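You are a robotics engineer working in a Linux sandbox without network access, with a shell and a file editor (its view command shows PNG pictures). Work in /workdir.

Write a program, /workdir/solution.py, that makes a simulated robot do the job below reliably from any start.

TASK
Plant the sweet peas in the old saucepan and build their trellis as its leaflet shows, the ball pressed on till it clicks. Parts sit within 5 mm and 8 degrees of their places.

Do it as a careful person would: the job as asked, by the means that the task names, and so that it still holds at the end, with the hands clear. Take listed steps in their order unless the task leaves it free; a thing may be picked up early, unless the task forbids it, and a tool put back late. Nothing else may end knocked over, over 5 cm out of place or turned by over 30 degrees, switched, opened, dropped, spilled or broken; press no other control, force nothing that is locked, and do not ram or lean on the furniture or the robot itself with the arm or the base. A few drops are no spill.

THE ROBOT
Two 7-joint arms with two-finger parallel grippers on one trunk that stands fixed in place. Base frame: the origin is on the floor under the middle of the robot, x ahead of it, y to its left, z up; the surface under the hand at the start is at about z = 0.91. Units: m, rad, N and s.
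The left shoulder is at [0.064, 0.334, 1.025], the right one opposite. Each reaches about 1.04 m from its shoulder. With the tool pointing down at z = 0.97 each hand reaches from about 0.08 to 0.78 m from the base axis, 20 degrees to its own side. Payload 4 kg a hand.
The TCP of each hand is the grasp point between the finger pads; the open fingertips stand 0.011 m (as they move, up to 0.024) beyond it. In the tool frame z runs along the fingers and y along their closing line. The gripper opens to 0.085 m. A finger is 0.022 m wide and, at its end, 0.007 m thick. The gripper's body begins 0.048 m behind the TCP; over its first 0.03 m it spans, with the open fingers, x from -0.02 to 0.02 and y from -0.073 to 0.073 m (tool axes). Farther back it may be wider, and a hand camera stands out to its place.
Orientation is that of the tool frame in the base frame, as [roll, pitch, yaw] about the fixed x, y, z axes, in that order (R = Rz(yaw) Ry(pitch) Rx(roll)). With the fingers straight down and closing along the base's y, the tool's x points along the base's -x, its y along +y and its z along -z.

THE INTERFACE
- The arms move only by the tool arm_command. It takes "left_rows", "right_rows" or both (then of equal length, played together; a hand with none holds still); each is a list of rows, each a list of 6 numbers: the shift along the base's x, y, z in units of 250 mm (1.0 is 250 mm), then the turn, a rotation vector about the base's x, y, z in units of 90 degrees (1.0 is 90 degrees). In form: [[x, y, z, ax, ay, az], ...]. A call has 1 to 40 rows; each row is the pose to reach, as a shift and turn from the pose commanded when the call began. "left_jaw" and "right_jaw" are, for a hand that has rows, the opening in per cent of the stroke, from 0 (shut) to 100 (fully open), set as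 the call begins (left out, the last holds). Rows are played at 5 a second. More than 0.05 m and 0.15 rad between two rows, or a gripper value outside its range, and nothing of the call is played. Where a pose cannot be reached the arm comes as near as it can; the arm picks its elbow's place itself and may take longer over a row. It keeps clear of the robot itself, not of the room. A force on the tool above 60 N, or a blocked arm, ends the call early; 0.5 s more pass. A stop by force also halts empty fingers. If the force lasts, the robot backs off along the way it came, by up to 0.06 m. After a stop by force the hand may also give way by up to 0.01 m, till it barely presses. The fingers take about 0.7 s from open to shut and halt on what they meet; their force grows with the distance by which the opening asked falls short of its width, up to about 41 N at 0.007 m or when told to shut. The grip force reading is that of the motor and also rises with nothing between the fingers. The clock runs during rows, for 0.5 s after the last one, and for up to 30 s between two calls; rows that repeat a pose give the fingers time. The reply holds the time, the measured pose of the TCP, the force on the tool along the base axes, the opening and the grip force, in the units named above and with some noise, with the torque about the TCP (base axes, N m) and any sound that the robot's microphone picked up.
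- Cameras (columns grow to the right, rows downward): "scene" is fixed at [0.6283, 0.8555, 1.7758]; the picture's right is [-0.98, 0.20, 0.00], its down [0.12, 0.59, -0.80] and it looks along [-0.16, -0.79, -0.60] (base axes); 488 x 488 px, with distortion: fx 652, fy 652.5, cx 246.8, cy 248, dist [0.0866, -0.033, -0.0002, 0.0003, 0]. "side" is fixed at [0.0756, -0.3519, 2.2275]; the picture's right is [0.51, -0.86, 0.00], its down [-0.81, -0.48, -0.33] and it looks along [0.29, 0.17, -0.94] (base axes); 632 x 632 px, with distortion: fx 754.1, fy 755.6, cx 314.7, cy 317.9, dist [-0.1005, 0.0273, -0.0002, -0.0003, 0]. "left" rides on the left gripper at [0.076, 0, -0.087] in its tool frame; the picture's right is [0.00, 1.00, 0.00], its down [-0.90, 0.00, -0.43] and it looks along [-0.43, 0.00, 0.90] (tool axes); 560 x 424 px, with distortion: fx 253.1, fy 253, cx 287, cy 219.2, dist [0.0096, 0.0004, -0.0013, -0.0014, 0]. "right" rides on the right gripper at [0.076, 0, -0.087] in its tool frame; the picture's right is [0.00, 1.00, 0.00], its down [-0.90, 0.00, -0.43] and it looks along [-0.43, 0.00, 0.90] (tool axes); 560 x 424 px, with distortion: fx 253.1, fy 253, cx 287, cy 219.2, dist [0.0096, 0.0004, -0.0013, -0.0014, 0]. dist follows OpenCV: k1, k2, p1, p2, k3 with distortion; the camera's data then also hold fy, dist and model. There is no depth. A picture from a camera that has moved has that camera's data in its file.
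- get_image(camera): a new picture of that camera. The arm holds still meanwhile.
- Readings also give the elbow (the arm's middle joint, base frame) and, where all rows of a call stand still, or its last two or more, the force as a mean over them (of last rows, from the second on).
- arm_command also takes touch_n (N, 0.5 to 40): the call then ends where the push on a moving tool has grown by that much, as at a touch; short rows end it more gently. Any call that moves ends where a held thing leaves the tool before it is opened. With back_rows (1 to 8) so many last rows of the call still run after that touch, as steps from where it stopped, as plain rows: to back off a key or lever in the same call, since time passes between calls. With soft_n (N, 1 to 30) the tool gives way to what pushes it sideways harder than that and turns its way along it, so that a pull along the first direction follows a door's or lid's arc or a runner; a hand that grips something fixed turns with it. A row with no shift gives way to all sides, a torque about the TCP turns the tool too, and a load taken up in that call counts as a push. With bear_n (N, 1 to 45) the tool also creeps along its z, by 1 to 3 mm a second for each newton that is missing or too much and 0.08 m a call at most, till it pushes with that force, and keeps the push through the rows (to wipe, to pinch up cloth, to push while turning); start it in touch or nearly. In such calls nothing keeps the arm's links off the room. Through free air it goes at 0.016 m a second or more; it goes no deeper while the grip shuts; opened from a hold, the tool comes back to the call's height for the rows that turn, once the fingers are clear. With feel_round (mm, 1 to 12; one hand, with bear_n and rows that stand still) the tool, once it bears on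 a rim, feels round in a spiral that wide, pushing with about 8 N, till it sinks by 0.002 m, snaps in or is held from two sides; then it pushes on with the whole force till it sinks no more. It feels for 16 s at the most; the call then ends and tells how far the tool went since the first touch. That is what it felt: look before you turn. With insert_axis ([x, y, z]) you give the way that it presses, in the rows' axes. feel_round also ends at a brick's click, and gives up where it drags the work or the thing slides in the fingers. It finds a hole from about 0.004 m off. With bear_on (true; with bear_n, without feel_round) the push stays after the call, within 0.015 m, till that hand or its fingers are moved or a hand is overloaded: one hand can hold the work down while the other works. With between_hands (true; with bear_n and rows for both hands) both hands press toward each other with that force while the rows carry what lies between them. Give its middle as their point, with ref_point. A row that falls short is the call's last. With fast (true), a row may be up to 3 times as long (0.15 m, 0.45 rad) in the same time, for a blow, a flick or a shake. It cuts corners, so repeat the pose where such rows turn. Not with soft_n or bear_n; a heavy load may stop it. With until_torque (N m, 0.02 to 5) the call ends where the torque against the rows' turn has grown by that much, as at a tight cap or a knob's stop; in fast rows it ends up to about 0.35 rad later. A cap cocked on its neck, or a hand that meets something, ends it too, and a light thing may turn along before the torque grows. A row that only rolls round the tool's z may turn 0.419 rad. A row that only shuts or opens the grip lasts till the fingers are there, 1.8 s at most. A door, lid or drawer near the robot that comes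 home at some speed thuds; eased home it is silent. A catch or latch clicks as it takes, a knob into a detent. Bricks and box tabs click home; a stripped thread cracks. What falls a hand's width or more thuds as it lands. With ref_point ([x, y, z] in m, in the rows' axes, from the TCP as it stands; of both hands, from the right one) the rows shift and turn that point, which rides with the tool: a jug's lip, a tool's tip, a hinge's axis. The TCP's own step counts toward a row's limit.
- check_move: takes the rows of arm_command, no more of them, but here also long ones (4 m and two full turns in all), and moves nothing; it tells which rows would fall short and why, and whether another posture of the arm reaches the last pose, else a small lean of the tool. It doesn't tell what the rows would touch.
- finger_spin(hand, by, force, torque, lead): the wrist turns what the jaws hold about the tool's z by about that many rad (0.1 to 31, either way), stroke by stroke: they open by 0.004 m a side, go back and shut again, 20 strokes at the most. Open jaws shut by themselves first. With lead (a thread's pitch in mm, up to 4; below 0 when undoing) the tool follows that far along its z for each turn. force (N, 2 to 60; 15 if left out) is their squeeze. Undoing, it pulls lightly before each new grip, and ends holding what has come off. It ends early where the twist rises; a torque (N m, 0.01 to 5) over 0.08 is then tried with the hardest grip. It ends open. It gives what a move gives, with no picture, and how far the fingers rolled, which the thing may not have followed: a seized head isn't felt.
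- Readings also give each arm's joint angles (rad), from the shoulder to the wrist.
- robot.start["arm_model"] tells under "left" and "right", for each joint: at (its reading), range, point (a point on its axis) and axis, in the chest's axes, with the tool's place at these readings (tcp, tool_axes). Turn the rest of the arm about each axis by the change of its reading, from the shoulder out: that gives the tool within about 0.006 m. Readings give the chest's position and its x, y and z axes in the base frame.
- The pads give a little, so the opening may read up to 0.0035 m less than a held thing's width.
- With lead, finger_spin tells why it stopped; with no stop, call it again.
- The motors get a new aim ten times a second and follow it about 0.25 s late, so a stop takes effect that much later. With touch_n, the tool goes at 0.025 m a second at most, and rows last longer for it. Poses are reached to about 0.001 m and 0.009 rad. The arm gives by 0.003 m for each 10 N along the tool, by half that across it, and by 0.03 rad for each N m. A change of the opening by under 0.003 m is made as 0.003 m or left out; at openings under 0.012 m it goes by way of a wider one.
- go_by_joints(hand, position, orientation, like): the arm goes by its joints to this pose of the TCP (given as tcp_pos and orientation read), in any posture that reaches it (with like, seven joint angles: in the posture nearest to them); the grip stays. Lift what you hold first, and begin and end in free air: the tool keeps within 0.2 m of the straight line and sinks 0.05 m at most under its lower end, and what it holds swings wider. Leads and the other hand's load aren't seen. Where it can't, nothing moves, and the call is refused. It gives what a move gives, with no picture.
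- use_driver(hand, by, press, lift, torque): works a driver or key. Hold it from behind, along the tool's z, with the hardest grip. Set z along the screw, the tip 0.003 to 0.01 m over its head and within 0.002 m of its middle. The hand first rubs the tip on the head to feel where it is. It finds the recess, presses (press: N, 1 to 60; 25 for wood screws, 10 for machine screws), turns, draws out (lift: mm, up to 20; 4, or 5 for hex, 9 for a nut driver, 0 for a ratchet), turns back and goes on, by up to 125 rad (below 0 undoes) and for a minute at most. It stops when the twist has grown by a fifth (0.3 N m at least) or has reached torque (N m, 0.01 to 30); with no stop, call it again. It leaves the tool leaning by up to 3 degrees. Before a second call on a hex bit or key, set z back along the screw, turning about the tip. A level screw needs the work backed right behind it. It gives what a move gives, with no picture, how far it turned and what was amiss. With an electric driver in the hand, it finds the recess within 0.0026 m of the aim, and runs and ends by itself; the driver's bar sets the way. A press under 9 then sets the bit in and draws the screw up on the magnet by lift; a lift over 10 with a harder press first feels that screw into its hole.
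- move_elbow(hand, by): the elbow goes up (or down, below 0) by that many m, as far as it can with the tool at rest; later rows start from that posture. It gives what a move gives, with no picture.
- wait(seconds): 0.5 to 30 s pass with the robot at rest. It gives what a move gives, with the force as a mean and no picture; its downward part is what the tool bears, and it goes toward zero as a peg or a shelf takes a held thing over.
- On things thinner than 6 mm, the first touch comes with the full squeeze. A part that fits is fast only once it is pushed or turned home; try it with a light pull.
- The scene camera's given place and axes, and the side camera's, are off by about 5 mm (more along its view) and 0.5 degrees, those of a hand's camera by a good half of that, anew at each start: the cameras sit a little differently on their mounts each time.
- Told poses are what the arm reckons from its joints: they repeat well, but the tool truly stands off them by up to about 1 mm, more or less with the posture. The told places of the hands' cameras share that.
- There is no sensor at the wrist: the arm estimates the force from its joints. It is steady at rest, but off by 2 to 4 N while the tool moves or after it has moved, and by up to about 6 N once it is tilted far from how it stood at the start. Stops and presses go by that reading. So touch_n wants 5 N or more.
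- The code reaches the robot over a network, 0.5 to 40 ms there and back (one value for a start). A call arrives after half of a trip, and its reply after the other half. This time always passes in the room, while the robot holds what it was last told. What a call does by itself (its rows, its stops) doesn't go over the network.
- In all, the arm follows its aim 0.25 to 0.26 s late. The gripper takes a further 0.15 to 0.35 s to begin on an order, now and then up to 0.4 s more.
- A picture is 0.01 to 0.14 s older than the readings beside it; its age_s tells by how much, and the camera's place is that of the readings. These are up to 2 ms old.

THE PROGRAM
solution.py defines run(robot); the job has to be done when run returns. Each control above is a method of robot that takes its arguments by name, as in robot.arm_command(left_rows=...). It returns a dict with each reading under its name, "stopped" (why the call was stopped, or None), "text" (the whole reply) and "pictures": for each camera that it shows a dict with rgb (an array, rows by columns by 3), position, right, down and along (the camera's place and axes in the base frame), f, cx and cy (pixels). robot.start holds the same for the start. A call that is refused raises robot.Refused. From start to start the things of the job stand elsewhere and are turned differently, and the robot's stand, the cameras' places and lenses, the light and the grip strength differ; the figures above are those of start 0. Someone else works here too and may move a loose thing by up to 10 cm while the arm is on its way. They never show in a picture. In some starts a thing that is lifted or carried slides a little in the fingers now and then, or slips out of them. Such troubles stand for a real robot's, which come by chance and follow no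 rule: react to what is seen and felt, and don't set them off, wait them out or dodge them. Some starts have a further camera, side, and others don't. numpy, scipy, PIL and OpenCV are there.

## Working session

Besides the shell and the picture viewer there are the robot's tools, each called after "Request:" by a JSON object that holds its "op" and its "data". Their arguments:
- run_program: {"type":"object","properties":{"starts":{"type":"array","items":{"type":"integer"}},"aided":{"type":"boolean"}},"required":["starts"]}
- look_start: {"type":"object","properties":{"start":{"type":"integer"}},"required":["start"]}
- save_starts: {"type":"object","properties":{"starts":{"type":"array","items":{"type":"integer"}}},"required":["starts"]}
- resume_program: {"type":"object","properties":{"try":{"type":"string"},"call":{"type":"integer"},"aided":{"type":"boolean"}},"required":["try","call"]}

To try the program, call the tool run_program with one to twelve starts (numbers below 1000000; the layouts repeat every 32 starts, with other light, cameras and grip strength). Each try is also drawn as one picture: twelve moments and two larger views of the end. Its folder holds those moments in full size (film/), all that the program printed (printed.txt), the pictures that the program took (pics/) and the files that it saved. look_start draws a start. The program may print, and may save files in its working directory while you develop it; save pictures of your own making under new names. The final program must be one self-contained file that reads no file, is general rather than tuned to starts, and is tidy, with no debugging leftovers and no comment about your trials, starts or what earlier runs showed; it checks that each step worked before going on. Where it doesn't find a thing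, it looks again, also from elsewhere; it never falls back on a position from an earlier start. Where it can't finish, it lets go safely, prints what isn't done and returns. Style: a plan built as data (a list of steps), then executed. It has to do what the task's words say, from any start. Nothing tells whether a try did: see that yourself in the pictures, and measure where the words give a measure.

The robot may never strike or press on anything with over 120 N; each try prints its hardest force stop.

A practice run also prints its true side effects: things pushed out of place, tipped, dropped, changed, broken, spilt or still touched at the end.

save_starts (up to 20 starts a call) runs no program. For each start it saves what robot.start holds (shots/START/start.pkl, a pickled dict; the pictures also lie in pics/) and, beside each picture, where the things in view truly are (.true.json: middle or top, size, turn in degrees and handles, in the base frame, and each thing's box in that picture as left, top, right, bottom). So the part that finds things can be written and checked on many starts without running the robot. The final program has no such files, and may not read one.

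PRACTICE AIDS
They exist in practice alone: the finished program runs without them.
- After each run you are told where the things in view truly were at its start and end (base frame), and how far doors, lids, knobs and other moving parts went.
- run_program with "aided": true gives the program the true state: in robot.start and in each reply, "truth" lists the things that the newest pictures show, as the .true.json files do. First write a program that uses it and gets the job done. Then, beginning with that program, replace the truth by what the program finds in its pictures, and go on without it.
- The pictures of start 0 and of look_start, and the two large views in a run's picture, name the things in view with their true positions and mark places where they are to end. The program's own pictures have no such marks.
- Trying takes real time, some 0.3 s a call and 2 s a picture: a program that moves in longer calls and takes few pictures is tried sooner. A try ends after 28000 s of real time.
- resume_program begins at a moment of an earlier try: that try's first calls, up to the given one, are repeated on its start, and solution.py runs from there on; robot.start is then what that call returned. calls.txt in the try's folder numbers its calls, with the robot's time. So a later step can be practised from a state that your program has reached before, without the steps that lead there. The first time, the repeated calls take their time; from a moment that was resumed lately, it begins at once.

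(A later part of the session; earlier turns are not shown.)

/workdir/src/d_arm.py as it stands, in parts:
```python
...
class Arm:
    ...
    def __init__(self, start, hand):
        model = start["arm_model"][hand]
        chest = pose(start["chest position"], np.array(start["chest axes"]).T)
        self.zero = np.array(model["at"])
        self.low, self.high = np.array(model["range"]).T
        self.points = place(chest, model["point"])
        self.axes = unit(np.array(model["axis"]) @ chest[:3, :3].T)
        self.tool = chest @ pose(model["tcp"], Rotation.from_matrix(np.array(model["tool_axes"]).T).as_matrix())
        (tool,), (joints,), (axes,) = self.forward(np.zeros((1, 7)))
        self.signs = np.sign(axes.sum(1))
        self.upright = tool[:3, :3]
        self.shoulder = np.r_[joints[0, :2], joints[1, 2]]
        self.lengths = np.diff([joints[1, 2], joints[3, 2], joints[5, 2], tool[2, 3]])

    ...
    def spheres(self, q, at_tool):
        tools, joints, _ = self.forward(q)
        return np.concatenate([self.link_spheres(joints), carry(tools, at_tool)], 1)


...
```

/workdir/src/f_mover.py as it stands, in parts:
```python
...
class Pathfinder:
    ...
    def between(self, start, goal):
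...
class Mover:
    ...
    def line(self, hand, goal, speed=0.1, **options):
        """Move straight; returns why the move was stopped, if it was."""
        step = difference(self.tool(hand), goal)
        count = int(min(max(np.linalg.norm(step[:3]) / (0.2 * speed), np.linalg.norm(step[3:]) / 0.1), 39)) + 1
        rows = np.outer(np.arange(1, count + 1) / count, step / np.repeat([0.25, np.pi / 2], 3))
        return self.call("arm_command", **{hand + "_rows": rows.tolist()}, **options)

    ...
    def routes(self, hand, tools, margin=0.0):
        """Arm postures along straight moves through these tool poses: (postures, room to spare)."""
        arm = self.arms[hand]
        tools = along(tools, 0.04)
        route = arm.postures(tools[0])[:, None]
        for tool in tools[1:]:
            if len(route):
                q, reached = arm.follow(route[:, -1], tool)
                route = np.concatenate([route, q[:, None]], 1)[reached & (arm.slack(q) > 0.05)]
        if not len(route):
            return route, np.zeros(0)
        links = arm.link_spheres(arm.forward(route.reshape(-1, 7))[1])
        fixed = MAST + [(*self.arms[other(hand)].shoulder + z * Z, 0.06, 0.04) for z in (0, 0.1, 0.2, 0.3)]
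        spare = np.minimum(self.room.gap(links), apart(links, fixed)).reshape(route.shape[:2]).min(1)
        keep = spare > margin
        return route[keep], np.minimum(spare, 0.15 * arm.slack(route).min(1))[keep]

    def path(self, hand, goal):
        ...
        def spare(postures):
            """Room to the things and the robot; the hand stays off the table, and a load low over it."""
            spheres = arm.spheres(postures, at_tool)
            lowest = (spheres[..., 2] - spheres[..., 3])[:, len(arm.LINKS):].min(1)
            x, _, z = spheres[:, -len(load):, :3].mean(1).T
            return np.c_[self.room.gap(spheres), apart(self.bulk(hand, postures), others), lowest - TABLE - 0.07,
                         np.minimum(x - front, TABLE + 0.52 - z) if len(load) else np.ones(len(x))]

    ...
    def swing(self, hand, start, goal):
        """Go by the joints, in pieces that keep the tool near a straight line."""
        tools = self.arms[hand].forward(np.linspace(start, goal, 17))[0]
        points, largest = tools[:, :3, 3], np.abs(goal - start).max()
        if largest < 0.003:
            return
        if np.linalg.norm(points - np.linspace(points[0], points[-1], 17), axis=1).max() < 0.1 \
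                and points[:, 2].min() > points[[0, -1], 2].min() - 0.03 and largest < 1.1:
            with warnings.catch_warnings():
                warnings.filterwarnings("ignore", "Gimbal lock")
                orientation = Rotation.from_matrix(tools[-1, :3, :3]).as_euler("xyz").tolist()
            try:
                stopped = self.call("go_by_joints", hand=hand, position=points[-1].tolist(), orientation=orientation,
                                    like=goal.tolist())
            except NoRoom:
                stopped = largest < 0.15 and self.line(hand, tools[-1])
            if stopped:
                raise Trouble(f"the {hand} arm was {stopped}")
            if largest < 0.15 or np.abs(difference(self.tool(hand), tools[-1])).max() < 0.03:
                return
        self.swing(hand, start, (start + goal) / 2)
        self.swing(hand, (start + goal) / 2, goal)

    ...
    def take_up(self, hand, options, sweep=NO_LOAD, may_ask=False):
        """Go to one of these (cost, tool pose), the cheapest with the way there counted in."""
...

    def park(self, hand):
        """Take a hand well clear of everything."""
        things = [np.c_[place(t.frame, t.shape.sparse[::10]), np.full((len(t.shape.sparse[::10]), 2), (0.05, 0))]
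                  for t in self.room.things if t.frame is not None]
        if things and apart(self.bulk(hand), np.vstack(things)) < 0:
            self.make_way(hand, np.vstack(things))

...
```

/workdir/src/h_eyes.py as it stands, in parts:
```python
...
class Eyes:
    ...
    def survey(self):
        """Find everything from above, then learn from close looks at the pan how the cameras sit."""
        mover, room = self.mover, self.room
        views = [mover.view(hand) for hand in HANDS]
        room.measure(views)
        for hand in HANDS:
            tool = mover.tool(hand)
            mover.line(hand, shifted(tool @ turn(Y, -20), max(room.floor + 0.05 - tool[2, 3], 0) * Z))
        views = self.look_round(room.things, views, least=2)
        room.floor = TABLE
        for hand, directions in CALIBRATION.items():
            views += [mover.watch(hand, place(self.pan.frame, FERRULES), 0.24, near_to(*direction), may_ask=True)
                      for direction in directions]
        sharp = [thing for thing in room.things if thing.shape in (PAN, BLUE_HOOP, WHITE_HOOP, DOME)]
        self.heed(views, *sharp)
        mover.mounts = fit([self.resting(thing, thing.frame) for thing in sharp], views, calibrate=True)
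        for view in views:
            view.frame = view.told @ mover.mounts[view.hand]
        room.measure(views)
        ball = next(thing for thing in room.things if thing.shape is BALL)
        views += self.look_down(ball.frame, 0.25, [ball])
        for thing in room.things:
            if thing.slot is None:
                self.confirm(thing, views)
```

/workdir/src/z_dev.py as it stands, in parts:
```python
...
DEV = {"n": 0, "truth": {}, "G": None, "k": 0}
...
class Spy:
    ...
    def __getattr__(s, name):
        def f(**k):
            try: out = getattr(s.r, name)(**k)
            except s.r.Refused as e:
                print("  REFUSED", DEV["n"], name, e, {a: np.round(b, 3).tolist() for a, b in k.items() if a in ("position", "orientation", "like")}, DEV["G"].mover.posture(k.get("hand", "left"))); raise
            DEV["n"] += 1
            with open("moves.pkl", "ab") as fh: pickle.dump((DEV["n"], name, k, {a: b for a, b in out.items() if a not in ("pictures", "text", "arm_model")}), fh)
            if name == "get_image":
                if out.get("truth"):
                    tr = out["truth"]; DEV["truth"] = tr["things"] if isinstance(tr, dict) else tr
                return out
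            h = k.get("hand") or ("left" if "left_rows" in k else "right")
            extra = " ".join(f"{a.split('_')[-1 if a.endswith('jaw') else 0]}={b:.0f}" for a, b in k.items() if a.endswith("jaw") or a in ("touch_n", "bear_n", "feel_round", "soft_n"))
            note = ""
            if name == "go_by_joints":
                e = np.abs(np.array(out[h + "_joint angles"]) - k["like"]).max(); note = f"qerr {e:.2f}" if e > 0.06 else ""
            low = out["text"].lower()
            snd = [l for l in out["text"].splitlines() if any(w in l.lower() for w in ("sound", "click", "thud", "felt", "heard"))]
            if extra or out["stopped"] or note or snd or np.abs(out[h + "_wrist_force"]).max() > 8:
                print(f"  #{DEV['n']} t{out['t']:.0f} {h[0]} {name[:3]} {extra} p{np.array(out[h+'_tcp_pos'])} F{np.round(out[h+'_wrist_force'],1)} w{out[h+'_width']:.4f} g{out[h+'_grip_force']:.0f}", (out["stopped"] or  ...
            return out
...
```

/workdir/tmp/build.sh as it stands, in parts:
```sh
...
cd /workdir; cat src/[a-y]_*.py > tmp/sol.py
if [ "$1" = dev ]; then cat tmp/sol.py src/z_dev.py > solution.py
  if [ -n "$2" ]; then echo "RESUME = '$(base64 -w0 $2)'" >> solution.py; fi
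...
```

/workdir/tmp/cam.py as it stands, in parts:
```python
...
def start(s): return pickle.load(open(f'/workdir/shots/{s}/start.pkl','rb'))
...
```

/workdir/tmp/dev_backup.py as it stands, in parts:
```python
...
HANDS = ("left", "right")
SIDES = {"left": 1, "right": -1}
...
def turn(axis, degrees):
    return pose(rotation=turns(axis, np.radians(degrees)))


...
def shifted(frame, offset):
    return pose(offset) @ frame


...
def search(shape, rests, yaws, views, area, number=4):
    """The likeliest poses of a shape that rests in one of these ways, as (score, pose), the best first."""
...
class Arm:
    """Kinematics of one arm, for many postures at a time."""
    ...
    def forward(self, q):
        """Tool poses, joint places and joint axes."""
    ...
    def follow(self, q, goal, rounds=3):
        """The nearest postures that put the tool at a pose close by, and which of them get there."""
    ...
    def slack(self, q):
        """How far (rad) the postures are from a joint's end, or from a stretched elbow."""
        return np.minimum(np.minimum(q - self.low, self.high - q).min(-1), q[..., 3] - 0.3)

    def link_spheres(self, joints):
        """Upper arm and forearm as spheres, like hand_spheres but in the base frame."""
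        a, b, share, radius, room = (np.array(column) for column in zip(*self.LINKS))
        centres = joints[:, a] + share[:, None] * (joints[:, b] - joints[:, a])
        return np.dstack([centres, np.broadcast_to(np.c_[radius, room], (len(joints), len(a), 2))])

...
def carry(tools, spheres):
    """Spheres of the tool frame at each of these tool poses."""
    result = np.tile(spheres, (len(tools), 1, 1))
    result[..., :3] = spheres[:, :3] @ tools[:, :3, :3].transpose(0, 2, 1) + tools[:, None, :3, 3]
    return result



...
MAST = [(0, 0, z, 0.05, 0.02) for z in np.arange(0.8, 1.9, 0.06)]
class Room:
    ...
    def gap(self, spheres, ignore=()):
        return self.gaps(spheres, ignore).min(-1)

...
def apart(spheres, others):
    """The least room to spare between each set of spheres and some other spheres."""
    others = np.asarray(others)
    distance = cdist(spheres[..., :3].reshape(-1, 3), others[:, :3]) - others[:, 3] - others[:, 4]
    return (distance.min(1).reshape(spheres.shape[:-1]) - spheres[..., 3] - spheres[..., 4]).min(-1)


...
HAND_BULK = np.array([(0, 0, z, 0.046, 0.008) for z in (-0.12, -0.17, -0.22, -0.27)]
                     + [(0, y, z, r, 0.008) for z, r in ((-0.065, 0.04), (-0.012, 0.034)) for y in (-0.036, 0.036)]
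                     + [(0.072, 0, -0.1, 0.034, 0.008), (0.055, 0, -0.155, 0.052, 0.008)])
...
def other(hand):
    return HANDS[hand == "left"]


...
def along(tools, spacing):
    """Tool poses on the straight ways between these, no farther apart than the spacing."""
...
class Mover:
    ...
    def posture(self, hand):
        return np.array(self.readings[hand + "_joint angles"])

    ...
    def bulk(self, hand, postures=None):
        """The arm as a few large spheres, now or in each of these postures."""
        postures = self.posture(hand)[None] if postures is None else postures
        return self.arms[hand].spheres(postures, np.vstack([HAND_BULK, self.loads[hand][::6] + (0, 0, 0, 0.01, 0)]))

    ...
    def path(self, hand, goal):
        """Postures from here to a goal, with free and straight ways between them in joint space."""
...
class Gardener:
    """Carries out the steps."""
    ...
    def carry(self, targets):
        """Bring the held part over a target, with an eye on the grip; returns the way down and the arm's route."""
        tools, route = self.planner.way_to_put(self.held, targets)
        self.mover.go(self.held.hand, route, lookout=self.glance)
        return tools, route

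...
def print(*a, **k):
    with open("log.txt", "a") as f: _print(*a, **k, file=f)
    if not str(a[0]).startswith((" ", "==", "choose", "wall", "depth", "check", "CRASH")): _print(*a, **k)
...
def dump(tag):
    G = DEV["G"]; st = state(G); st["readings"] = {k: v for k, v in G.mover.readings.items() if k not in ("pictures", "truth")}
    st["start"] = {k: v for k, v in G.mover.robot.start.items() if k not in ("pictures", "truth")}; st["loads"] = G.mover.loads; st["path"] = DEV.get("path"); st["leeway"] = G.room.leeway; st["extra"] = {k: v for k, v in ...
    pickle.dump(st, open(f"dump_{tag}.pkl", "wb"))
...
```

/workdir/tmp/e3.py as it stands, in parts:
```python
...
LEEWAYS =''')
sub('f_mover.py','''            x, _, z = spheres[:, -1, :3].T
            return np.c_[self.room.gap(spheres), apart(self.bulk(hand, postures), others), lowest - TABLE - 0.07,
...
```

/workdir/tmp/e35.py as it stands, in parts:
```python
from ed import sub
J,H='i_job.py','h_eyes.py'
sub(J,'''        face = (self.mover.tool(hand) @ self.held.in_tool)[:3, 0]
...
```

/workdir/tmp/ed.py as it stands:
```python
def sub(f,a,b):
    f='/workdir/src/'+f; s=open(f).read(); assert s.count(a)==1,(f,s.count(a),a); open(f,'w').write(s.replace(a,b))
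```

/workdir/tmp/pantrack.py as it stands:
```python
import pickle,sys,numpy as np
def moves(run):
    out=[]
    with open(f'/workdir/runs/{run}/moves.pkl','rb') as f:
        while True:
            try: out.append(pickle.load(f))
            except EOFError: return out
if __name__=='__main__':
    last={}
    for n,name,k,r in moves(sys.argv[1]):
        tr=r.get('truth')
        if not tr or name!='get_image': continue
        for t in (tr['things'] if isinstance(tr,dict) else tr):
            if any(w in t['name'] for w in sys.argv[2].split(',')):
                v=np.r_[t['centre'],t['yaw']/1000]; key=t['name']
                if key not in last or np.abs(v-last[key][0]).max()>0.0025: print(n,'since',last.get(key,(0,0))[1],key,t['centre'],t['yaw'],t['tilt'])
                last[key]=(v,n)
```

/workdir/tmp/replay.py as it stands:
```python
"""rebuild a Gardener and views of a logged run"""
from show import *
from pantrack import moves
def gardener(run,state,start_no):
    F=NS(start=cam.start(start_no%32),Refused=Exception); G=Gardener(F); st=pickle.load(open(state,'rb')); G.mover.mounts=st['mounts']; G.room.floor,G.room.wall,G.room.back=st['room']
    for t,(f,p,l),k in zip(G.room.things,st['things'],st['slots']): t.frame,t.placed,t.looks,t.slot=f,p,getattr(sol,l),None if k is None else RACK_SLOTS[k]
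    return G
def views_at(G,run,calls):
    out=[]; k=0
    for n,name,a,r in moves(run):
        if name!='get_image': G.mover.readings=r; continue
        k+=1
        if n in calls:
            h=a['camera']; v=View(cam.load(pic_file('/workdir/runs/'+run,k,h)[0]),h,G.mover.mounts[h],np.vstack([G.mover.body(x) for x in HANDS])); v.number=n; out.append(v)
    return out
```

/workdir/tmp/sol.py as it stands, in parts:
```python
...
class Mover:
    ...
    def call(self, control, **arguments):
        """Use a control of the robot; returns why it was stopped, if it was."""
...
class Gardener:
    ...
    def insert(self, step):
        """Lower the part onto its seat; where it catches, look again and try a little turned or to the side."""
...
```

```bash
cd /workdir/tmp; cat > drift.py <<'E'
from replay import *
import glob,os,re
rows=[]
for run in sorted(glob.glob('/workdir/runs/024_*')+glob.glob('/workdir/runs/030_*')):
    run=os.path.basename(run); no=int(run.split('start')[1])
    F=NS(start=cam.start(no%32),Refused=Exception); G=Gardener(F)
    m=re.search(r'^wall (\S+)',open(f'/workdir/runs/{run}/log.txt').read(),re.M); wall=float(m.group(1)) if m else -0.497
    last=None
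    for n,name,k,o in moves(run):
        if name=='arm_command' and last is not None:
            h='left' if 'left_rows' in k else 'right'; arm=G.mover.arms[h]
            a=np.array(last[h+'_joint angles']); e=np.array(o[h+'_joint angles']); q=a[None]
            T=along([arm.forward(a[None])[0][0],arm.forward(e[None])[0][0]],0.02)
            for t in T: q,_=arm.follow(q,t)
            J=arm.forward(np.array([a,q[0],e]))[1]; L=arm.link_spheres(J)
            clear=(L[...,1]-L[...,3]).min(1)-wall
            rows.append((run,n,h,len(k[h+'_rows']),np.linalg.norm((T[-1]-T[0])[:3,3]),J[2,3]-J[1,3],clear,a,e,o['stopped'],np.linalg.norm(J[2,5]-J[1,5])))
        if name!='get_image': last=o
pickle.dump(rows,open('drift.pkl','wb'))
d=np.array([np.linalg.norm(r[5]) for r in rows]); print(len(rows),np.percentile(d,[50,90,99,99.9]))
np.set_printoptions(precision=3)
for r in sorted([r for r in rows if r[1]>4],key=lambda r:-np.linalg.norm(r[5]))[:14]: print(*r[:4],'%.3f'%r[4],r[5],r[6] if r[2]=='right' else '',r[7].round(2),(r[8]-r[7]).round(2))
print('wall')
for r in sorted([r for r in rows if r[1]>4 and r[2]=='right'],key=lambda r:r[6][2])[:12]: print(*r[:4],'%.3f'%r[4],r[5],r[6],(r[9] or '')[-50:])
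print('first')
for r in sorted([r for r in rows if r[1]==4 and r[2]=='right'],key=lambda r:r[6][2]): print(*r[:4],'%.3f'%r[4],r[5],r[6],r[7][:4].round(2),r[8][:4].round(2),bool(r[9]))
E
python drift.py
```

```text
3862 [0.0001 0.0012 0.0068 0.0283]
024_start33 147 right 7 0.050 [ 0.099  0.151 -0.011] [0.063 0.065 0.063] [ 0.13  0.17  0.52  2.23 -2.28  0.17 -0.85] [ 0.85  0.1   1.06 -0.08  0.89  0.24 -0.92]
030_start64 40 right 2 0.029 [-0.084 -0.024 -0.001] [ 0.02   0.014 -0.01 ] [ 2.12 -0.22  0.34  2.33  0.56  1.56 -2.43] [-0.8  -0.03 -0.75 -0.01 -0.09 -0.04  0.21]
030_start43 149 right 5 0.048 [ 0.012  0.037 -0.015] [0.253 0.254 0.264] [-0.67 -0.74 -0.47  2.07 -0.5   1.11 -2.86] [-0.13 -0.06 -0.06  0.14 -0.14 -0.05  0.15]
030_start64 39 right 2 0.031 [-0.034 -0.01   0.004] [0.031 0.029 0.02 ] [ 2.38 -0.25  0.69  2.33  0.66  1.53 -2.49] [-0.26  0.02 -0.35  0.   -0.1   0.03  0.06]
030_start68 318 right 10 0.045 [ 0.023 -0.011 -0.008] [0.096 0.114 0.112] [ 0.13  0.17 -0.89  2.24  1.48  0.07 -1.36] [ 0.04  0.22 -0.09 -0.03  0.5   0.23 -0.46]
030_start74 342 right 10 0.046 [-0.005  0.016 -0.006] [0.232 0.243 0.247] [-1.01 -0.26 -1.22  2.4   1.71 -0.76 -1.28] [-0.44 -0.09 -0.46  0.   -0.22 -0.05  0.19]
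030_start69 351 right 9 0.045 [-0.011  0.013 -0.006] [0.115 0.141 0.145] [-0.64 -0.13 -1.41  2.37  1.59 -0.31 -1.46] [-0.51 -0.24 -0.35 -0.02 -0.24 -0.28  0.2 ]
030_start74 324 right 3 0.029 [ 0.002  0.017 -0.005] [0.237 0.238 0.243] [-1.44 -0.25 -1.32  1.23  2.61 -1.51 -2.63] [ 0.05 -0.06  0.1   0.12 -0.07  0.06  0.09]
030_start65 138 right 10 0.045 [ 0.005  0.014 -0.001] [0.074 0.065 0.065] [-0.3   0.02  0.04  2.25 -1.81  0.03 -1.31] [ 0.37  0.14  0.42 -0.02 -0.58  0.13  0.56]
024_start33 145 right 10 0.046 [ 0.005  0.014 -0.001] [0.074 0.063 0.063] [-0.12  0.02  0.22  2.26 -1.7   0.04 -1.42] [ 0.25  0.15  0.31 -0.02 -0.59  0.14  0.57]
024_start38 140 right 9 0.044 [ 0.005  0.013 -0.004] [0.05  0.045 0.045] [ 1.34  0.21  1.8   2.19 -1.06  0.42 -2.05] [-0.48  0.06 -0.5  -0.02 -0.29 -0.03  0.24]
030_start68 320 right 7 0.051 [ 0.011 -0.006 -0.003] [0.112 0.096 0.09 ] [ 0.17  0.39 -0.98  2.21  1.99  0.3  -1.82] [-0.13 -0.13 -0.08 -0.09 -0.82 -0.1   0.8 ]
030_start70 143 right 10 0.046 [ 0.003  0.013 -0.   ] [0.058 0.05  0.05 ] [-0.17 -0.    0.03  2.28 -1.88  0.04 -1.23] [ 0.22  0.14  0.25 -0.02 -0.68  0.12  0.67]
030_start71 371 right 7 0.051 [ 0.01  -0.007  0.003] [0.185 0.181 0.18 ] [-1.77 -0.19 -2.78  2.3  -0.68 -0.14  0.49] [ 0.84 -0.04  0.96 -0.12 -0.12  0.3   0.09]
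wall
030_start64 41 right 2 0.038 [-0.001 -0.    -0.   ] [-0.01 -0.02 -0.02] 
030_start64 40 right 2 0.029 [-0.084 -0.024 -0.001] [ 0.02   0.014 -0.01 ] 
030_start64 42 right 2 0.022 [-0.001 -0.    -0.   ] [-0.02  -0.004 -0.004] tside); the commanded pose is now the measured one
024_start39 359 right 9 0.045 [-0.007 -0.009 -0.   ] [0.05  0.014 0.014] 
024_start39 362 right 1 0.001 [0. 0. 0.] [0.014 0.014 0.014] 
030_start67 145 right 1 0.002 [0. 0. 0.] [0.016 0.016 0.016] 
024_start35 148 right 10 0.045 [-0.002 -0.004 -0.   ] [0.019 0.016 0.016] 
024_start35 149 right 1 0.000 [ 0. -0. -0.] [0.016 0.016 0.016] 
030_start67 146 right 7 0.049 [0.    0.001 0.   ] [0.016 0.016 0.016] 
030_start67 144 right 10 0.045 [0. 0. 0.] [0.018 0.016 0.016] 
024_start35 150 right 7 0.050 [0.    0.001 0.   ] [0.016 0.018 0.018] 
030_start67 143 right 1 0.002 [0. 0. 0.] [0.015 0.018 0.018] 
first
030_start70 4 right 5 0.067 [-0.001  0.001  0.   ] [-0.002 -0.016 -0.015] [ 2.1  -0.3   1.47  1.38] [ 1.73 -0.28  0.9   1.35] True
030_start68 4 right 5 0.083 [ 0.006 -0.005 -0.001] [-0.002 -0.009 -0.015] [-0.81  0.31 -1.48  1.31] [-1.38  0.27 -2.17  1.29] False
024_start32 4 right 4 0.001 [-0.  0.  0.] [ 0.01  -0.015 -0.014] [ 1.36 -0.22  0.71  1.27] [ 1.35 -0.27  0.56  1.33] True
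030_start40 4 right 5 0.081 [ 0.008 -0.008 -0.002] [ 0.008 -0.006 -0.014] [-0.87  0.27 -1.47  1.33] [-1.43  0.28 -2.22  1.31] False
024_start39 4 right 4 0.023 [-0.001  0.001  0.   ] [ 0.002 -0.014 -0.012] [ 1.51 -0.36  0.95  1.39] [ 1.4  -0.4   0.68  1.42] True
030_start65 4 right 4 0.011 [-0.022  0.01   0.003] [ 0.022 -0.02  -0.01 ] [ 1.49 -0.3   0.7   1.32] [ 1.28 -0.39  0.24  1.48] True
024_start36 4 right 4 0.023 [-0.005  0.002  0.001] [ 0.032 -0.009 -0.006] [ 1.78 -0.17  1.07  1.26] [ 1.68 -0.26  0.61  1.36] True
030_start69 4 right 4 0.029 [-0.007  0.012  0.002] [ 0.03  -0.017 -0.006] [ 1.17 -0.17  0.91  1.39] [ 1.06 -0.28  0.58  1.41] True
024_start45 4 right 4 0.031 [-0.009  0.013  0.003] [ 0.04  -0.017 -0.004] [ 1.33 -0.14  1.05  1.36] [ 1.19 -0.26  0.64  1.38] True
030_start64 4 right 5 0.054 [-0.008  0.013  0.002] [ 0.031 -0.016 -0.003] [ 1.18 -0.17  0.91  1.49] [ 1.05 -0.27  0.56  1.44] True
030_start41 4 right 4 0.019 [-0.008  0.012  0.003] [ 0.029 -0.015 -0.003] [ 1.44 -0.17  1.11  1.31] [ 1.27 -0.25  0.73  1.35] True
024_start33 4 right 4 0.020 [-0.002  0.001  0.   ] [ 0.069 -0.002 -0.001] [ 1.41 -0.19  0.77  1.31] [ 1.37 -0.36  0.34  1.44] False
024_start44 4 right 5 0.046 [-0.007  0.009  0.002] [ 0.013 -0.01  -0.001] [-1.31  0.22 -1.73  1.41] [-1.64  0.25 -2.22  1.39] True
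024_start37 4 right 5 0.082 [-0.001  0.002  0.   ] [ 0.067 -0.001  0.001] [ 0.83 -0.09  0.65  1.47] [ 0.86 -0.3   0.39  1.41] False
030_start71 4 right 5 0.082 [0.    0.002 0.   ] [0.046 0.046 0.046] [0.3  0.06 0.7  1.35] [ 0.32 -0.18  0.6   1.32] False
024_start38 4 right 5 0.082 [ 0.003  0.002 -0.001] [0.056 0.056 0.056] [1.12 0.27 1.71 1.38] [1.58 0.33 2.43 1.35] False
024_start35 4 right 5 0.082 [0.    0.001 0.   ] [0.056 0.056 0.056] [0.11 0.06 0.63 1.35] [ 0.11 -0.15  0.59  1.31] False
030_start34 4 right 5 0.082 [ 0. -0.  0.] [0.092 0.089 0.089] [ 0.04  0.05 -0.19  1.35] [ 0.04 -0.15 -0.2   1.33] False
030_start67 4 right 5 0.081 [-0.    -0.001  0.   ] [0.104 0.103 0.103] [-0.57 -0.05 -0.18  1.45] [-0.63 -0.23 -0.03  1.39] False
024_start46 4 right 4 0.031 [ 0.003  0.002 -0.001] [0.112 0.113 0.113] [-1.64 -0.28 -1.13  1.28] [-1.34 -0.46 -0.53  1.42] False
030_start43 4 right 4 0.054 [0.    0.001 0.   ] [0.113 0.113 0.113] [-0.13 -0.02  0.18  1.34] [-0.16 -0.23  0.21  1.39] False
030_start74 4 right 5 0.082 [0.    0.001 0.   ] [0.13 0.13 0.13] [-0.   -0.    0.24  1.4 ] [-0.02 -0.2   0.24  1.36] False
024_start47 4 right 4 0.050 [-0.001 -0.001  0.   ] [0.14 0.14 0.14] [-1.31 -0.24 -0.86  1.4 ] [-1.2  -0.43 -0.4   1.44] False
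024_start42 4 right 4 0.026 [-0.001 -0.001  0.   ] [0.172 0.172 0.172] [-1.38 -0.26 -0.78  1.34] [-1.28 -0.45 -0.33  1.46] False
```

```bash
cd /workdir/tmp; cat > refus.py <<'E'
from replay import *
import glob,os,re,ast
np.set_printoptions(precision=3)
def feats(G,h,Q):
    arm=G.mover.arms[h]; tools,J,_=arm.forward(Q); hand=carry(tools,HAND_BULK); hand[...,4]=0
    col=np.array([(*arm.shoulder[:2],z,0.05,0) for z in np.arange(0.75,arm.shoulder[2]+0.01,0.03)])
    L=arm.link_spheres(J).copy(); L[...,4]=0
    up=min(apart(hand[k:k+1],np.array([(*(J[k,1]+s*(J[k,3]-J[k,1])),0.05,0) for s in np.linspace(0,0.8,8)]))[0] for k in range(len(Q)))
    fore=min(apart(hand[k:k+1,4:],np.array([(*(J[k,3]+s*(J[k,5]-J[k,3])),0.045,0) for s in np.linspace(0,0.8,8)]))[0] for k in range(len(Q)))
    return np.array([apart(hand,col).min(),up,fore,apart(G.mover.bulk(h,Q),G.mover.bulk(other(h))[0]).min(),apart(G.mover.bulk(h,Q),MAST).min(),arm.slack(Q).min(),np.abs(Q[:,5]).min(),Q[:,3].max()])
OK=[]
for run in sorted(glob.glob('/workdir/runs/024_*')+glob.glob('/workdir/runs/030_*')):
    run=os.path.basename(run); no=int(run.split('start')[1])
    F=NS(start=cam.start(no%32),Refused=Exception); G=Gardener(F); R={}; last=None
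    for n,name,k,o in moves(run):
        if name=='go_by_joints' and last is not None:
            h=k['hand']; G.mover.readings=last; OK.append(feats(G,h,np.linspace(last[h+'_joint angles'],k['like'],5)))
        if name!='get_image': last=o
        R[n]=last
    for l in open(f'/workdir/runs/{run}/log.txt'):
        m=re.match(r"  REFUSED (\d+) go_by_joints (.*?) (\{.*\}) \[(.*)\]",l)
        if m:
            n=int(m.group(1)); k=ast.literal_eval(m.group(3)); q=np.array(m.group(4).split(),float); G.mover.readings=R[n]
            h=min(HANDS,key=lambda h:np.abs(G.mover.posture(h)-q).max())
            print(run[:3],no,n,h[0],m.group(2)[:22],feats(G,h,np.linspace(q,k['like'],5)),'%.2f'%np.abs(q-k['like']).max(),k['position'])
OK=np.array(OK); print('col up fore other mast slack q6 q4'); print(np.percentile(OK,[0,0.2,1,5,99,100],axis=0))
E
python refus.py; python -c "
from dev import *
a=Arm(cam.start(0),'right'); print(a.shoulder,a.points,a.low,a.high)"
```

```text
024 32 294 r it found no way there; [0.39  0.246 0.124 0.06  0.155 0.726 0.079 1.805] 1.01 [0.45, -0.055, 1.277]
024 33 151 r it found no way there; [0.268 0.2   0.103 0.052 0.192 0.451 0.115 2.08 ] 1.09 [0.54, -0.06, 1.214]
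024 33 301 r it found no way there; [0.224 0.161 0.104 0.165 0.178 0.297 0.043 2.234] 0.93 [0.651, -0.244, 1.267]
024 33 302 r it found no way there; [0.309 0.216 0.12  0.163 0.178 0.496 0.043 2.035] 0.46 [0.651, -0.244, 1.267]
024 33 304 r it found no way there; [0.374 0.244 0.116 0.014 0.127 0.691 0.052 1.84 ] 1.09 [0.465, -0.096, 1.279]
024 33 304 r it found no way there; [0.374 0.244 0.128 0.041 0.152 0.691 0.052 1.84 ] 0.57 [0.566, -0.083, 1.312]
024 36 320 r it found no way there; [0.277 0.2   0.121 0.019 0.114 0.409 0.078 2.122] 1.01 [0.391, 0.153, 1.269]
024 36 346 r it found no way there; [0.302 0.213 0.122 0.044 0.025 0.463 0.084 2.068] 0.74 [0.321, -0.049, 1.42]
024 37 137 r it found no way there; [0.369 0.242 0.126 0.231 0.167 0.662 0.024 1.869] 0.61 [0.578, -0.204, 1.381]
024 38 323 r it found no way there; [0.277 0.22  0.1   0.257 0.183 0.539 0.093 1.992] 0.82 [0.585, -0.172, 1.25]
024 38 324 r it found no way there; [0.333 0.227 0.114 0.257 0.183 0.539 0.093 1.992] 0.42 [0.585, -0.172, 1.25]
024 38 326 r it found no way there; [0.272 0.193 0.125 0.057 0.168 0.433 0.093 2.098] 0.81 [0.361, -0.034, 1.013]
024 38 326 r it found no way there; [0.31  0.216 0.125 0.098 0.175 0.486 0.008 2.045] 0.41 [0.509, -0.05, 1.141]
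024 39 288 r it found no way there; [0.349 0.216 0.068 0.118 0.149 0.38  1.635 1.625] 1.01 [0.397, -0.103, 1.555]
024 39 290 r it found no way there; [0.403 0.221 0.065 0.189 0.169 0.412 1.609 1.8  ] 1.02 [0.457, -0.264, 1.65]
024 39 342 r it found no way there; [0.213 0.129 0.048 0.263 0.163 0.161 1.503 2.37 ] 0.69 [0.423, -0.187, 1.296]
024 42 138 r it found no way there; [0.209 0.184 0.102 0.087 0.169 0.429 0.12  2.058] 1.06 [0.423, -0.226, 1.144]
024 44 189 r it found no way there; [0.27  0.202 0.122 0.187 0.194 0.424 0.002 2.107] 0.53 [0.542, -0.136, 1.313]
030 34 301 r it found no way there; [0.418 0.248 0.093 0.242 0.144 0.827 0.118 1.704] 0.86 [0.529, 0.034, 1.417]
030 40 150 r it found no way there; [0.278 0.213 0.119 0.167 0.156 0.498 0.083 2.033] 0.76 [0.547, -0.153, 1.292]
030 64 38 r it found no way there; [ 0.029 -0.007  0.05   0.309  0.01   0.18   1.534  2.351] 0.21 [0.188, -0.264, 1.044]
030 64 38 r it found no way there; [0.048 0.023 0.055 0.309 0.011 0.193 1.534 2.338] 0.18 [0.21, -0.247, 1.036]
030 64 39 r it found no way there; [ 0.029 -0.007  0.05   0.335  0.013  0.18   1.564  2.351] 0.48 [0.188, -0.264, 1.044]
030 64 40 r it found no way there; [0.03  0.013 0.049 0.358 0.025 0.21  1.525 2.321] 1.35 [0.14, -0.208, 1.072]
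030 64 40 r it found no way there; [0.03  0.002 0.05  0.364 0.025 0.21  1.525 2.321] 1.32 [0.165, -0.234, 1.056]
030 64 41 r it found no way there; [0.035 0.017 0.049 0.358 0.022 0.287 1.525 2.234] 1.33 [0.14, -0.208, 1.072]
030 65 311 r it found no way there; [0.327 0.221 0.114 0.131 0.195 0.562 0.121 1.969] 0.59 [0.687, -0.231, 1.253]
030 65 313 r it found no way there; [0.392 0.249 0.123 0.031 0.159 0.739 0.123 1.792] 1.01 [0.488, -0.034, 1.318]
030 65 313 r it found no way there; [0.392 0.249 0.125 0.04  0.176 0.739 0.002 1.792] 0.51 [0.601, -0.068, 1.329]
030 68 321 r it found no way there; [0.277 0.201 0.123 0.035 0.114 0.409 0.046 2.122] 0.63 [0.392, 0.164, 1.204]
030 69 151 r it found no way there; [0.279 0.22  0.111 0.199 0.153 0.445 0.036 1.966] 0.98 [0.528, -0.162, 1.355]
030 69 153 r it found no way there; [0.226 0.199 0.104 0.122 0.066 0.442 0.152 1.977] 1.05 [0.373, -0.126, 1.143]
030 71 327 r it found no way there; [0.347 0.216 0.068 0.118 0.147 0.379 1.636 1.626] 1.01 [0.397, -0.103, 1.554]
030 71 329 r it found no way there; [0.403 0.221 0.065 0.19  0.168 0.414 1.61  1.8  ] 1.02 [0.456, -0.265, 1.651]
col up fore other mast slack q6 q4
[[ 0.046  0.047  0.028  0.008 -0.018 -0.05   0.     0.475]
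 [ 0.096  0.06   0.031  0.011  0.     0.066  0.008  0.609]
 [ 0.128  0.105  0.032  0.013  0.015  0.087  0.029  0.707]
 [ 0.164  0.139  0.044  0.024  0.031  0.147  0.222  0.864]
 [ 0.549  0.285  0.127  0.344  0.24   0.882  1.854  2.367]
 [ 0.592  0.293  0.128  0.448  0.258  1.013  1.926  2.485]]
[ 0.0599 -0.33    1.0247] [[ 0.0599 -0.33    0.8963]
 [ 0.0644 -0.3329  1.0247]
 [ 0.0612 -0.3496  1.2345]
 [ 0.0513 -0.3566  1.4446]
 [ 0.2522 -0.3131  1.48  ]
 [ 0.3548 -0.2939  1.4978]
 [ 0.3549 -0.2934  1.3303]] [-3.0543 -2.1991 -3.0543  0.0349 -3.0543 -2.042  -3.0543] [3.0543 2.1991 3.0543 2.5307 3.0543 2.042  3.0543]
```

```bash
cd /workdir; python - <<'E'
import sys; sys.path.insert(0,'tmp')
from pantrack import moves
M={n:(name,k,o) for n,name,k,o in moves('030_start34')}
like=M[366][1]['like']
src=open('tmp/sol.py').read()
src+=f'''
def run(robot):
    G=Gardener(robot); m=G.mover; a=m.posture("right"); b=np.array({like!r})
    def dome():
        tr=robot.get_image(camera="scene")["truth"]; tr=tr["things"] if isinstance(tr,dict) else tr
        return [(t["name"][-8:],t["centre"]) for t in tr if "dome" in t["name"] or "pan" in t["name"]]
    def go(q):
        m.call("wait",seconds=0.5); t=m.readings["t"]; q0=m.posture("right"); T=m.arms["right"].forward(q[None])[0][0]
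        try: m.call("go_by_joints",hand="right",position=T[:3,3].tolist(),orientation=Rotation.from_matrix(T[:3,:3]).as_euler("xyz").tolist(),like=q.tolist())
        except NoRoom as e: print(e)
        print("%.1f s, nominal %.1f"%(m.readings["t"]-t,0.7+2.89*np.abs(q-q0).max()), dome())
    for s in (0.5,1,0.5,0,1): go(a+s*(b-a))
    print(m.readings["text"][:400])
'''
open('solution.py','w').write(src)
E
```

```text
(no output)
```

Request:
{"op": "resume_program", "data": {"try": "030_start34", "call": 364, "aided": true}}

```text
start 34: the program ran to its end; ended at 566 s after 15 calls; force stops 0; side effects: st finial is still touched; picture: runs/032_start34/film.png
truly, at the start (base frame, m): old red saucepan middle [0.468, -0.031, 0.962], turned -92.0 degrees; white trellis hoop middle [0.357, -0.374, 0.918], turned -70.0 degrees; sweet pea seedling middle [0.618, -0.161, 0.951], turned -65.0 degrees; blue trellis hoop middle [0.564, 0.101, 0.918], turned -106.0 degrees; sweet pea seedling middle [0.297, -0.08, 0.951], turned -115.0 degrees; beaded cane middle [0.537, -0.377, 1.06], turned -90.0 degrees; sweet pea label middle [0.537, -0.427, 0.962], turned -90.0 degrees; sweet pea seedling middle [0.3, -0.202, 0.951], turned -102.0 degrees; beaded cane middle [0.538, -0.327, 1.06], turned -90.0 degrees; beaded cane middle [0.538, -0.277, 1.06], turned -90.0 degrees; green trellis dome middle [0.356, 0.114, 0.948], turned -91.0 degrees; yellow ball finial middle [0.409, -0.24, 0.925], turned 96.0 degrees; cane rack middle [0.537, -0.352, 0.93], turned -90.0 degrees
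truly, at the end (base frame, m): old red saucepan middle [0.462, -0.041, 0.962], turned -114.0 degrees; white trellis hoop middle [0.435, -0.098, 1.156], turned 6.0 degrees; sweet pea seedling middle [0.468, -0.079, 0.991], turned -83.0 degrees; blue trellis hoop middle [0.438, -0.102, 1.083], turned -116.0 degrees; sweet pea seedling middle [0.438, -0.141, 0.991], turned -162.0 degrees; beaded cane middle [0.384, -0.138, 1.07], turned -102.0 degrees; sweet pea label middle [0.362, -0.106, 0.998], turned -114.0 degrees; sweet pea seedling middle [0.4, -0.084, 0.991], turned -115.0 degrees; beaded cane middle [0.429, -0.037, 1.07], turned -55.0 degrees; beaded cane middle [0.494, -0.127, 1.07], turned -86.0 degrees; green trellis dome middle [0.45, -0.107, 1.237], turned -114.0 degrees; yellow ball finial middle [0.466, -0.095, 1.329], turned -165.0 degrees
2.4 s, nominal 2.2 [('saucepan', [0.468, -0.031, 0.962]), ('lis dome', [0.482, -0.096, 1.237])]
2.5 s, nominal 2.2 [('saucepan', [0.468, -0.031, 0.962]), ('lis dome', [0.482, -0.096, 1.237])]
2.4 s, nominal 2.3 [('saucepan', [0.468, -0.031, 0.962]), ('lis dome', [0.482, -0.096, 1.237])]
2.5 s, nominal 2.2 [('saucepan', [0.468, -0.031, 0.962]), ('lis dome', [0.482, -0.096, 1.237])]
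5.7 s, nominal 3.7 [('saucepan', [0.462, -0.041, 0.962]), ('lis dome', [0.45, -0.107, 1.237])]
t: 565.7
left_tcp_pos: [0.3739, 0.0124, 1.2282]
left_orientation: [3.142, -1.311, -0.785]
left_wrist_force: [0.0, 1.2, 2.2]
left_ft_torque: [0.35, -0.06, -0.27]
left_width: 0.0847
left_grip_force: 0.0
left_joint angles: [-0.113, -0.443, -0.511, 2.276, -1.817, 0.48, 1.737]
left_elbow: [-0.1229, 0.315, 1.4039]
right_tcp_pos: [0.4509, -0.0988, 1.3385]
right_orientation: [3.138, 1.33, -2.938]
right_wr
```

```bash
cd /workdir/tmp; cat > e36.py <<'E'
from ed import sub
sub('d_arm.py', '''        self.lengths = np.diff(''', '''        self.column = np.array([(*self.shoulder + z * Z, 0.06, 0.04) for z in np.arange(-0.2, 0.35, 0.1)])
        self.lengths = np.diff(''')
sub('f_mover.py', '''        route = arm.postures(tools[0])[:, None]
        for tool in tools[1:]:''', '''        route = arm.postures(tools[0])[:, None]
        if apart(carry(tools, HAND_BULK), arm.column[:4]).min() < margin:
            route = route[:0]
        for tool in tools[1:]:''')
sub('f_mover.py', '''        fixed = MAST + [(*self.arms[other(hand)].shoulder + z * Z, 0.06, 0.04) for z in (0, 0.1, 0.2, 0.3)]
''', '''        fixed = np.vstack([MAST, self.arms[other(hand)].column])
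''')
sub('f_mover.py', '''        keep = spare > margin
        return route[keep], np.minimum(spare, 0.15 * arm.slack(route).min(1))[keep]
''', '''        ease = np.minimum(0.15 * arm.slack(route), 0.1 * np.abs(route[..., 5])).min(1)    # a straight wrist is unsteady
        return route[spare > margin], np.minimum(spare, ease)[spare > margin]
''')
sub('f_mover.py', '''            spheres = arm.spheres(postures, at_tool)
            lowest =''', '''            spheres, bulk = arm.spheres(postures, at_tool), self.bulk(hand, postures)
            robot = np.minimum(apart(bulk, others), apart(bulk[:, len(arm.LINKS):], arm.column[:4]))
            lowest =''')
sub('f_mover.py', '''self.room.gap(spheres), apart(self.bulk(hand, postures), others), lowest''', '''self.room.gap(spheres), robot, lowest''')
sub('f_mover.py', '''        """Go by the joints, in pieces that keep the tool near a straight line."""
        tools = self.arms[hand].forward(np.linspace(start, goal, 17))[0]
        points, largest = tools[:, :3, 3], np.abs(goal - start).max()
        if largest < 0.003:
            return
        if np.linalg.norm(points - np.linspace(points[0], points[-1], 17), axis=1).max() < 0.1 \\
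                and points[:, 2].min() > points[[0, -1], 2].min() - 0.03 and largest < 1.1:
''', '''        """Go by the joints, in nearly straight pieces: round a long bend the robot would choose a way of its own."""
        postures, largest = np.linspace(start, goal, 5), np.abs(goal - start).max()
        if largest < 0.003:
            return
        tools = self.arms[hand].forward(postures)[0]
        straight = carry(between(tools[0], tools[-1], 0.5)[None], HAND_BULK)
        bend = np.linalg.norm(carry(tools[2:3], HAND_BULK) - straight, axis=2).max()
        if bend < 0.008 + max(self.room.gap(self.bulk(hand, postures)).min(), 0) / 2 and largest < 0.8:
''')
sub('f_mover.py', '''hand=hand, position=points[-1].tolist(), orientation=orientation,
                                    like=goal.tolist())''', '''hand=hand, position=tools[-1, :3, 3].tolist(),
                                    orientation=orientation, like=goal.tolist())''')
sub('h_eyes.py', '''            tool = mover.tool(hand)
            mover.line(hand, shifted(tool @ turn(Y, -20), max(room.floor + 0.05 - tool[2, 3], 0) * Z))
''', '''            mover.rise_clear(hand)
''')
sub('f_mover.py', '''    def park(self, hand):''', '''    def rise_clear(self, hand):
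        """Lift a hand above all that may stand on the table, with a free choice of the arm's posture."""
        tool = self.tool(hand)
        rises = [(x, SIDES[hand] * y, max(self.room.floor + 0.05 - tool[2, 3], 0))
                 for x, y in product((0, -0.03, 0.03), repeat=2)]
        self.take_up(hand, [(20 * np.hypot(*rise[:2]), shifted(tool @ turn(Y, -tilt), rise))
                            for rise, tilt in product(rises, (20, 35))], may_ask=True)

    def park(self, hand):''')
sub('z_dev.py', '''            try: out = getattr(s.r, name)(**k)
''', '''            cpu = time.process_time() - DEV.get("cpu", 0); DEV["cpu"] = time.process_time(); q0 = DEV["G"].mover.posture(k.get("hand", "left")) if DEV["G"] else 0
            try: out = getattr(s.r, name)(**k)
''')
sub('z_dev.py', '''            DEV["n"] += 1
''', '''            DEV["n"] += 1; DEV["cpu"] = time.process_time(); took = out.get("t", DEV.get("t", 0)) - DEV.get("t", 0) - cpu; DEV["t"] = out.get("t", DEV.get("t", 0))
''')
sub('z_dev.py', '''note = f"qerr {e:.2f}" if e > 0.06 else ""
''', '''note = f"qerr {e:.2f}" if e > 0.2 else ""
                extra_t = took - 0.7 - 2.89 * np.abs(np.array(out[h + "_joint angles"]) - q0).max()
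                if extra_t > 0.7: note += f" SLOW {extra_t:.1f} cpu {cpu:.1f}"
''')
E
python e36.py && bash build.sh && cat fake.py | head -60; cat dry.sh; ls ../shots | tr '\n' ' '; python - <<'E'
from pantrack import moves
for n,name,k,o in moves('030_start64')[:3]: print(name,list(o))
E
```

```text
"""kinematics-only dry run with truth as vision"""
import sys,time,traceback,warnings; warnings.simplefilter('ignore')
import sol
from dev import *
class Refused(Exception): pass
class Fake:
    Refused=Refused
    def __init__(s,n):
        s.start=cam.start(n); s.r=dict(s.start); s.arms={h:Arm(s.start,h) for h in HANDS}; s.t=0; s.n=0; s.grip=None
    def set(s,h,q):
        T=s.arms[h].forward(q[None])[0][0]; s.r[h+'_joint angles']=list(q); s.r[h+'_tcp_pos']=T[:3,3]; s.r[h+'_orientation']=Rotation.from_matrix(T[:3,:3]).as_euler('xyz'); s.r['stopped']=None; s.r['text']=''; s.n+=1
        return dict(s.r)
    def go_by_joints(s,hand,position,orientation,like):
        s.t+=0.7+3*np.abs(np.array(like)-s.r[hand+'_joint angles']).max(); return s.set(hand,np.array(like))
    def arm_command(s,**k):
        h='left' if 'left_rows' in k else 'right'; q=np.array(s.r[h+'_joint angles']); T=s.arms[h].forward(q[None])[0][0]
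        if h+'_jaw' in k: s.r[h+'_width']=k[h+'_jaw']*0.00085 if not s.grip else s.next
        for r in k[h+'_rows']:
            r=np.array(r)*np.repeat([0.25,np.pi/2],3); G=pose(T[:3,3]+r[:3],twist(r)[:3,:3]@T[:3,:3]); q2,ok=s.arms[h].follow(q[None],G); q=q2[0]; s.t+=0.2
            if not ok[0] or s.arms[h].slack(q)<0: print('   !! line unreachable',h,s.arms[h].slack(q)); break
        s.t+=0.5
        return s.set(h,q)
NAMES={'old red saucepan':'saucepan','cane rack':'rack','beaded cane':'cane','sweet pea label':'label','blue trellis hoop':'blue','white trellis hoop':'white','green trellis dome':'dome','yellow ball finial':'ball','sweet pea seedling':'seedling'}
def setup(n):
    F=Fake(n); G=Gardener(F); T=true_frames(truth(n)); G.room.measure(start_views(n)); G.room.wall=round(G.room.wall/0.05)*0.05+0.001
    fr={NAMES[k]:v for k,v in T.items() if k in NAMES}
    if 'ball' in fr:
        t=[t for t in truth(n) if 'ball' in t['name']][0]; fr['ball']=[pose(t['centre'])@turn(Z,t['yaw'])@turn(Y,90)@pose((0,0,-0.0197))]
    if 'rack' not in fr: fr['rack']=[pose(np.mean([f[:3,3] for f in fr['cane']+fr['label']],0)-0.005*Z,fr['label'][0][:3,:3])]
    def find(thing,*a,**k):
        if thing.frame is None:
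            l=fr.get(thing.name.split()[0])
            if l: thing.frame=l.pop()
            else: G.room.things.remove(thing); [st.parts.remove(thing) for st in G.steps if thing in st.parts]; print('  no truth for',thing.name)
        return True
    G.eyes.find=G.eyes.spot=find; G.eyes.confirm=lambda *a:True; G.eyes.heed=lambda *a:None
    class V: hand='left'; told=np.eye(4)
    G.mover.view=lambda h:V(); sol.fit=lambda *a,**k:{h:np.eye(4) for h in HANDS}; G.room.measure=lambda v:None
    def check(step,part,hand):
        if np.linalg.norm((part.frame-step.entry_pose(G.pan))[:2,3])>0.02: return False
        part.placed=True; part.frame=G.pan.frame@step.seat if step.parts[0].period!=120 else shifted(part.frame,((G.pan.frame@step.seat)[2,3]-part.frame[2,3])*Z); return True
    G.check=check; G.press=lambda st:setattr(G.mover,'snapped',True); G.measure=lambda *a,**k:(G.held.in_tool,True); G.glance=lambda:None; G.log=[]; ch=G.choose
    def choose(st):
        o=ch(st); tz=o[3].tool[:3,:3]; F.next=o[3].width; G.log.append(f'[{o[2]} aside {int(o[1])} lee {G.room.leeway} w {o[3].width} tilt {angle(tz[:,2],-Z):.0f} cost {o[3].cost:.1f}]'); return o
    G.choose=choose
    jaw=G.mover.jaw
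    def j(h,w):
        F.grip=abs(w-0.03)<1e-6 and F.next==0.038 or w<0.002; return jaw(h,w)
    G.mover.jaw=j
    return F,G
import pickle
def dump(G,n):
    pickle.dump({'things':{t.name:(t.frame,t.placed) for t in G.room.things},'r':G.mover.readings,'held':G.held and (G.held.part.name,G.held.hand,G.held.in_tool,G.held.width,None),'loads':G.mover.loads},open(f'/tmp/fake{n}.pkl','wb'))
def undump(n):
    F,G=setup(n); d=pickle.load(open(f'/tmp/fake{n}.pkl','rb')); G.room.floor=TABLE
    for t in list(G.room.things):
        if t.name in d['things']: t.frame,t.placed=d['things'][t.name]
    F.r=dict(d['r']); G.mover.readings=F.r; G.mover.loads=d['loads']
    if d['held']: G.held=Held([t for t in G.room.things if t.name==d['held'][0]][0],*d['held'][1:],False)
    return G,G.steps[sum(t.placed for t in G.room.things)]
#!/bin/bash
cd /workdir/tmp; export OMP_NUM_THREADS=1 OPENBLAS_NUM_THREADS=1
python -u fake.py 0 1 2 3 4 5 6 7 > f1.txt 2>&1 &
python -u fake.py 8 9 10 11 12 13 14 15 > f2.txt 2>&1 &
wait
0 1 10 11 12 13 14 15 2 3 4 5 6 7 8 9 get_image ['stopped', 'taken', 'truth']
get_image ['stopped', 'taken', 'truth']
arm_command ['stopped', 't', 'left_tcp_pos', 'left_orientation', 'left_wrist_force', 'left_ft_torque', 'left_width', 'left_grip_force', 'left_joint angles', 'left_elbow', 'right_tcp_pos', 'right_orientation', 'right_wrist_force', 'right_ft_torque', 'right_width', 'right_grip_force', 'right_joint angles', 'right_elbow', "left joints allow a turn about the tool's z of", 'chest position', 'chest axes', 'truth']
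```

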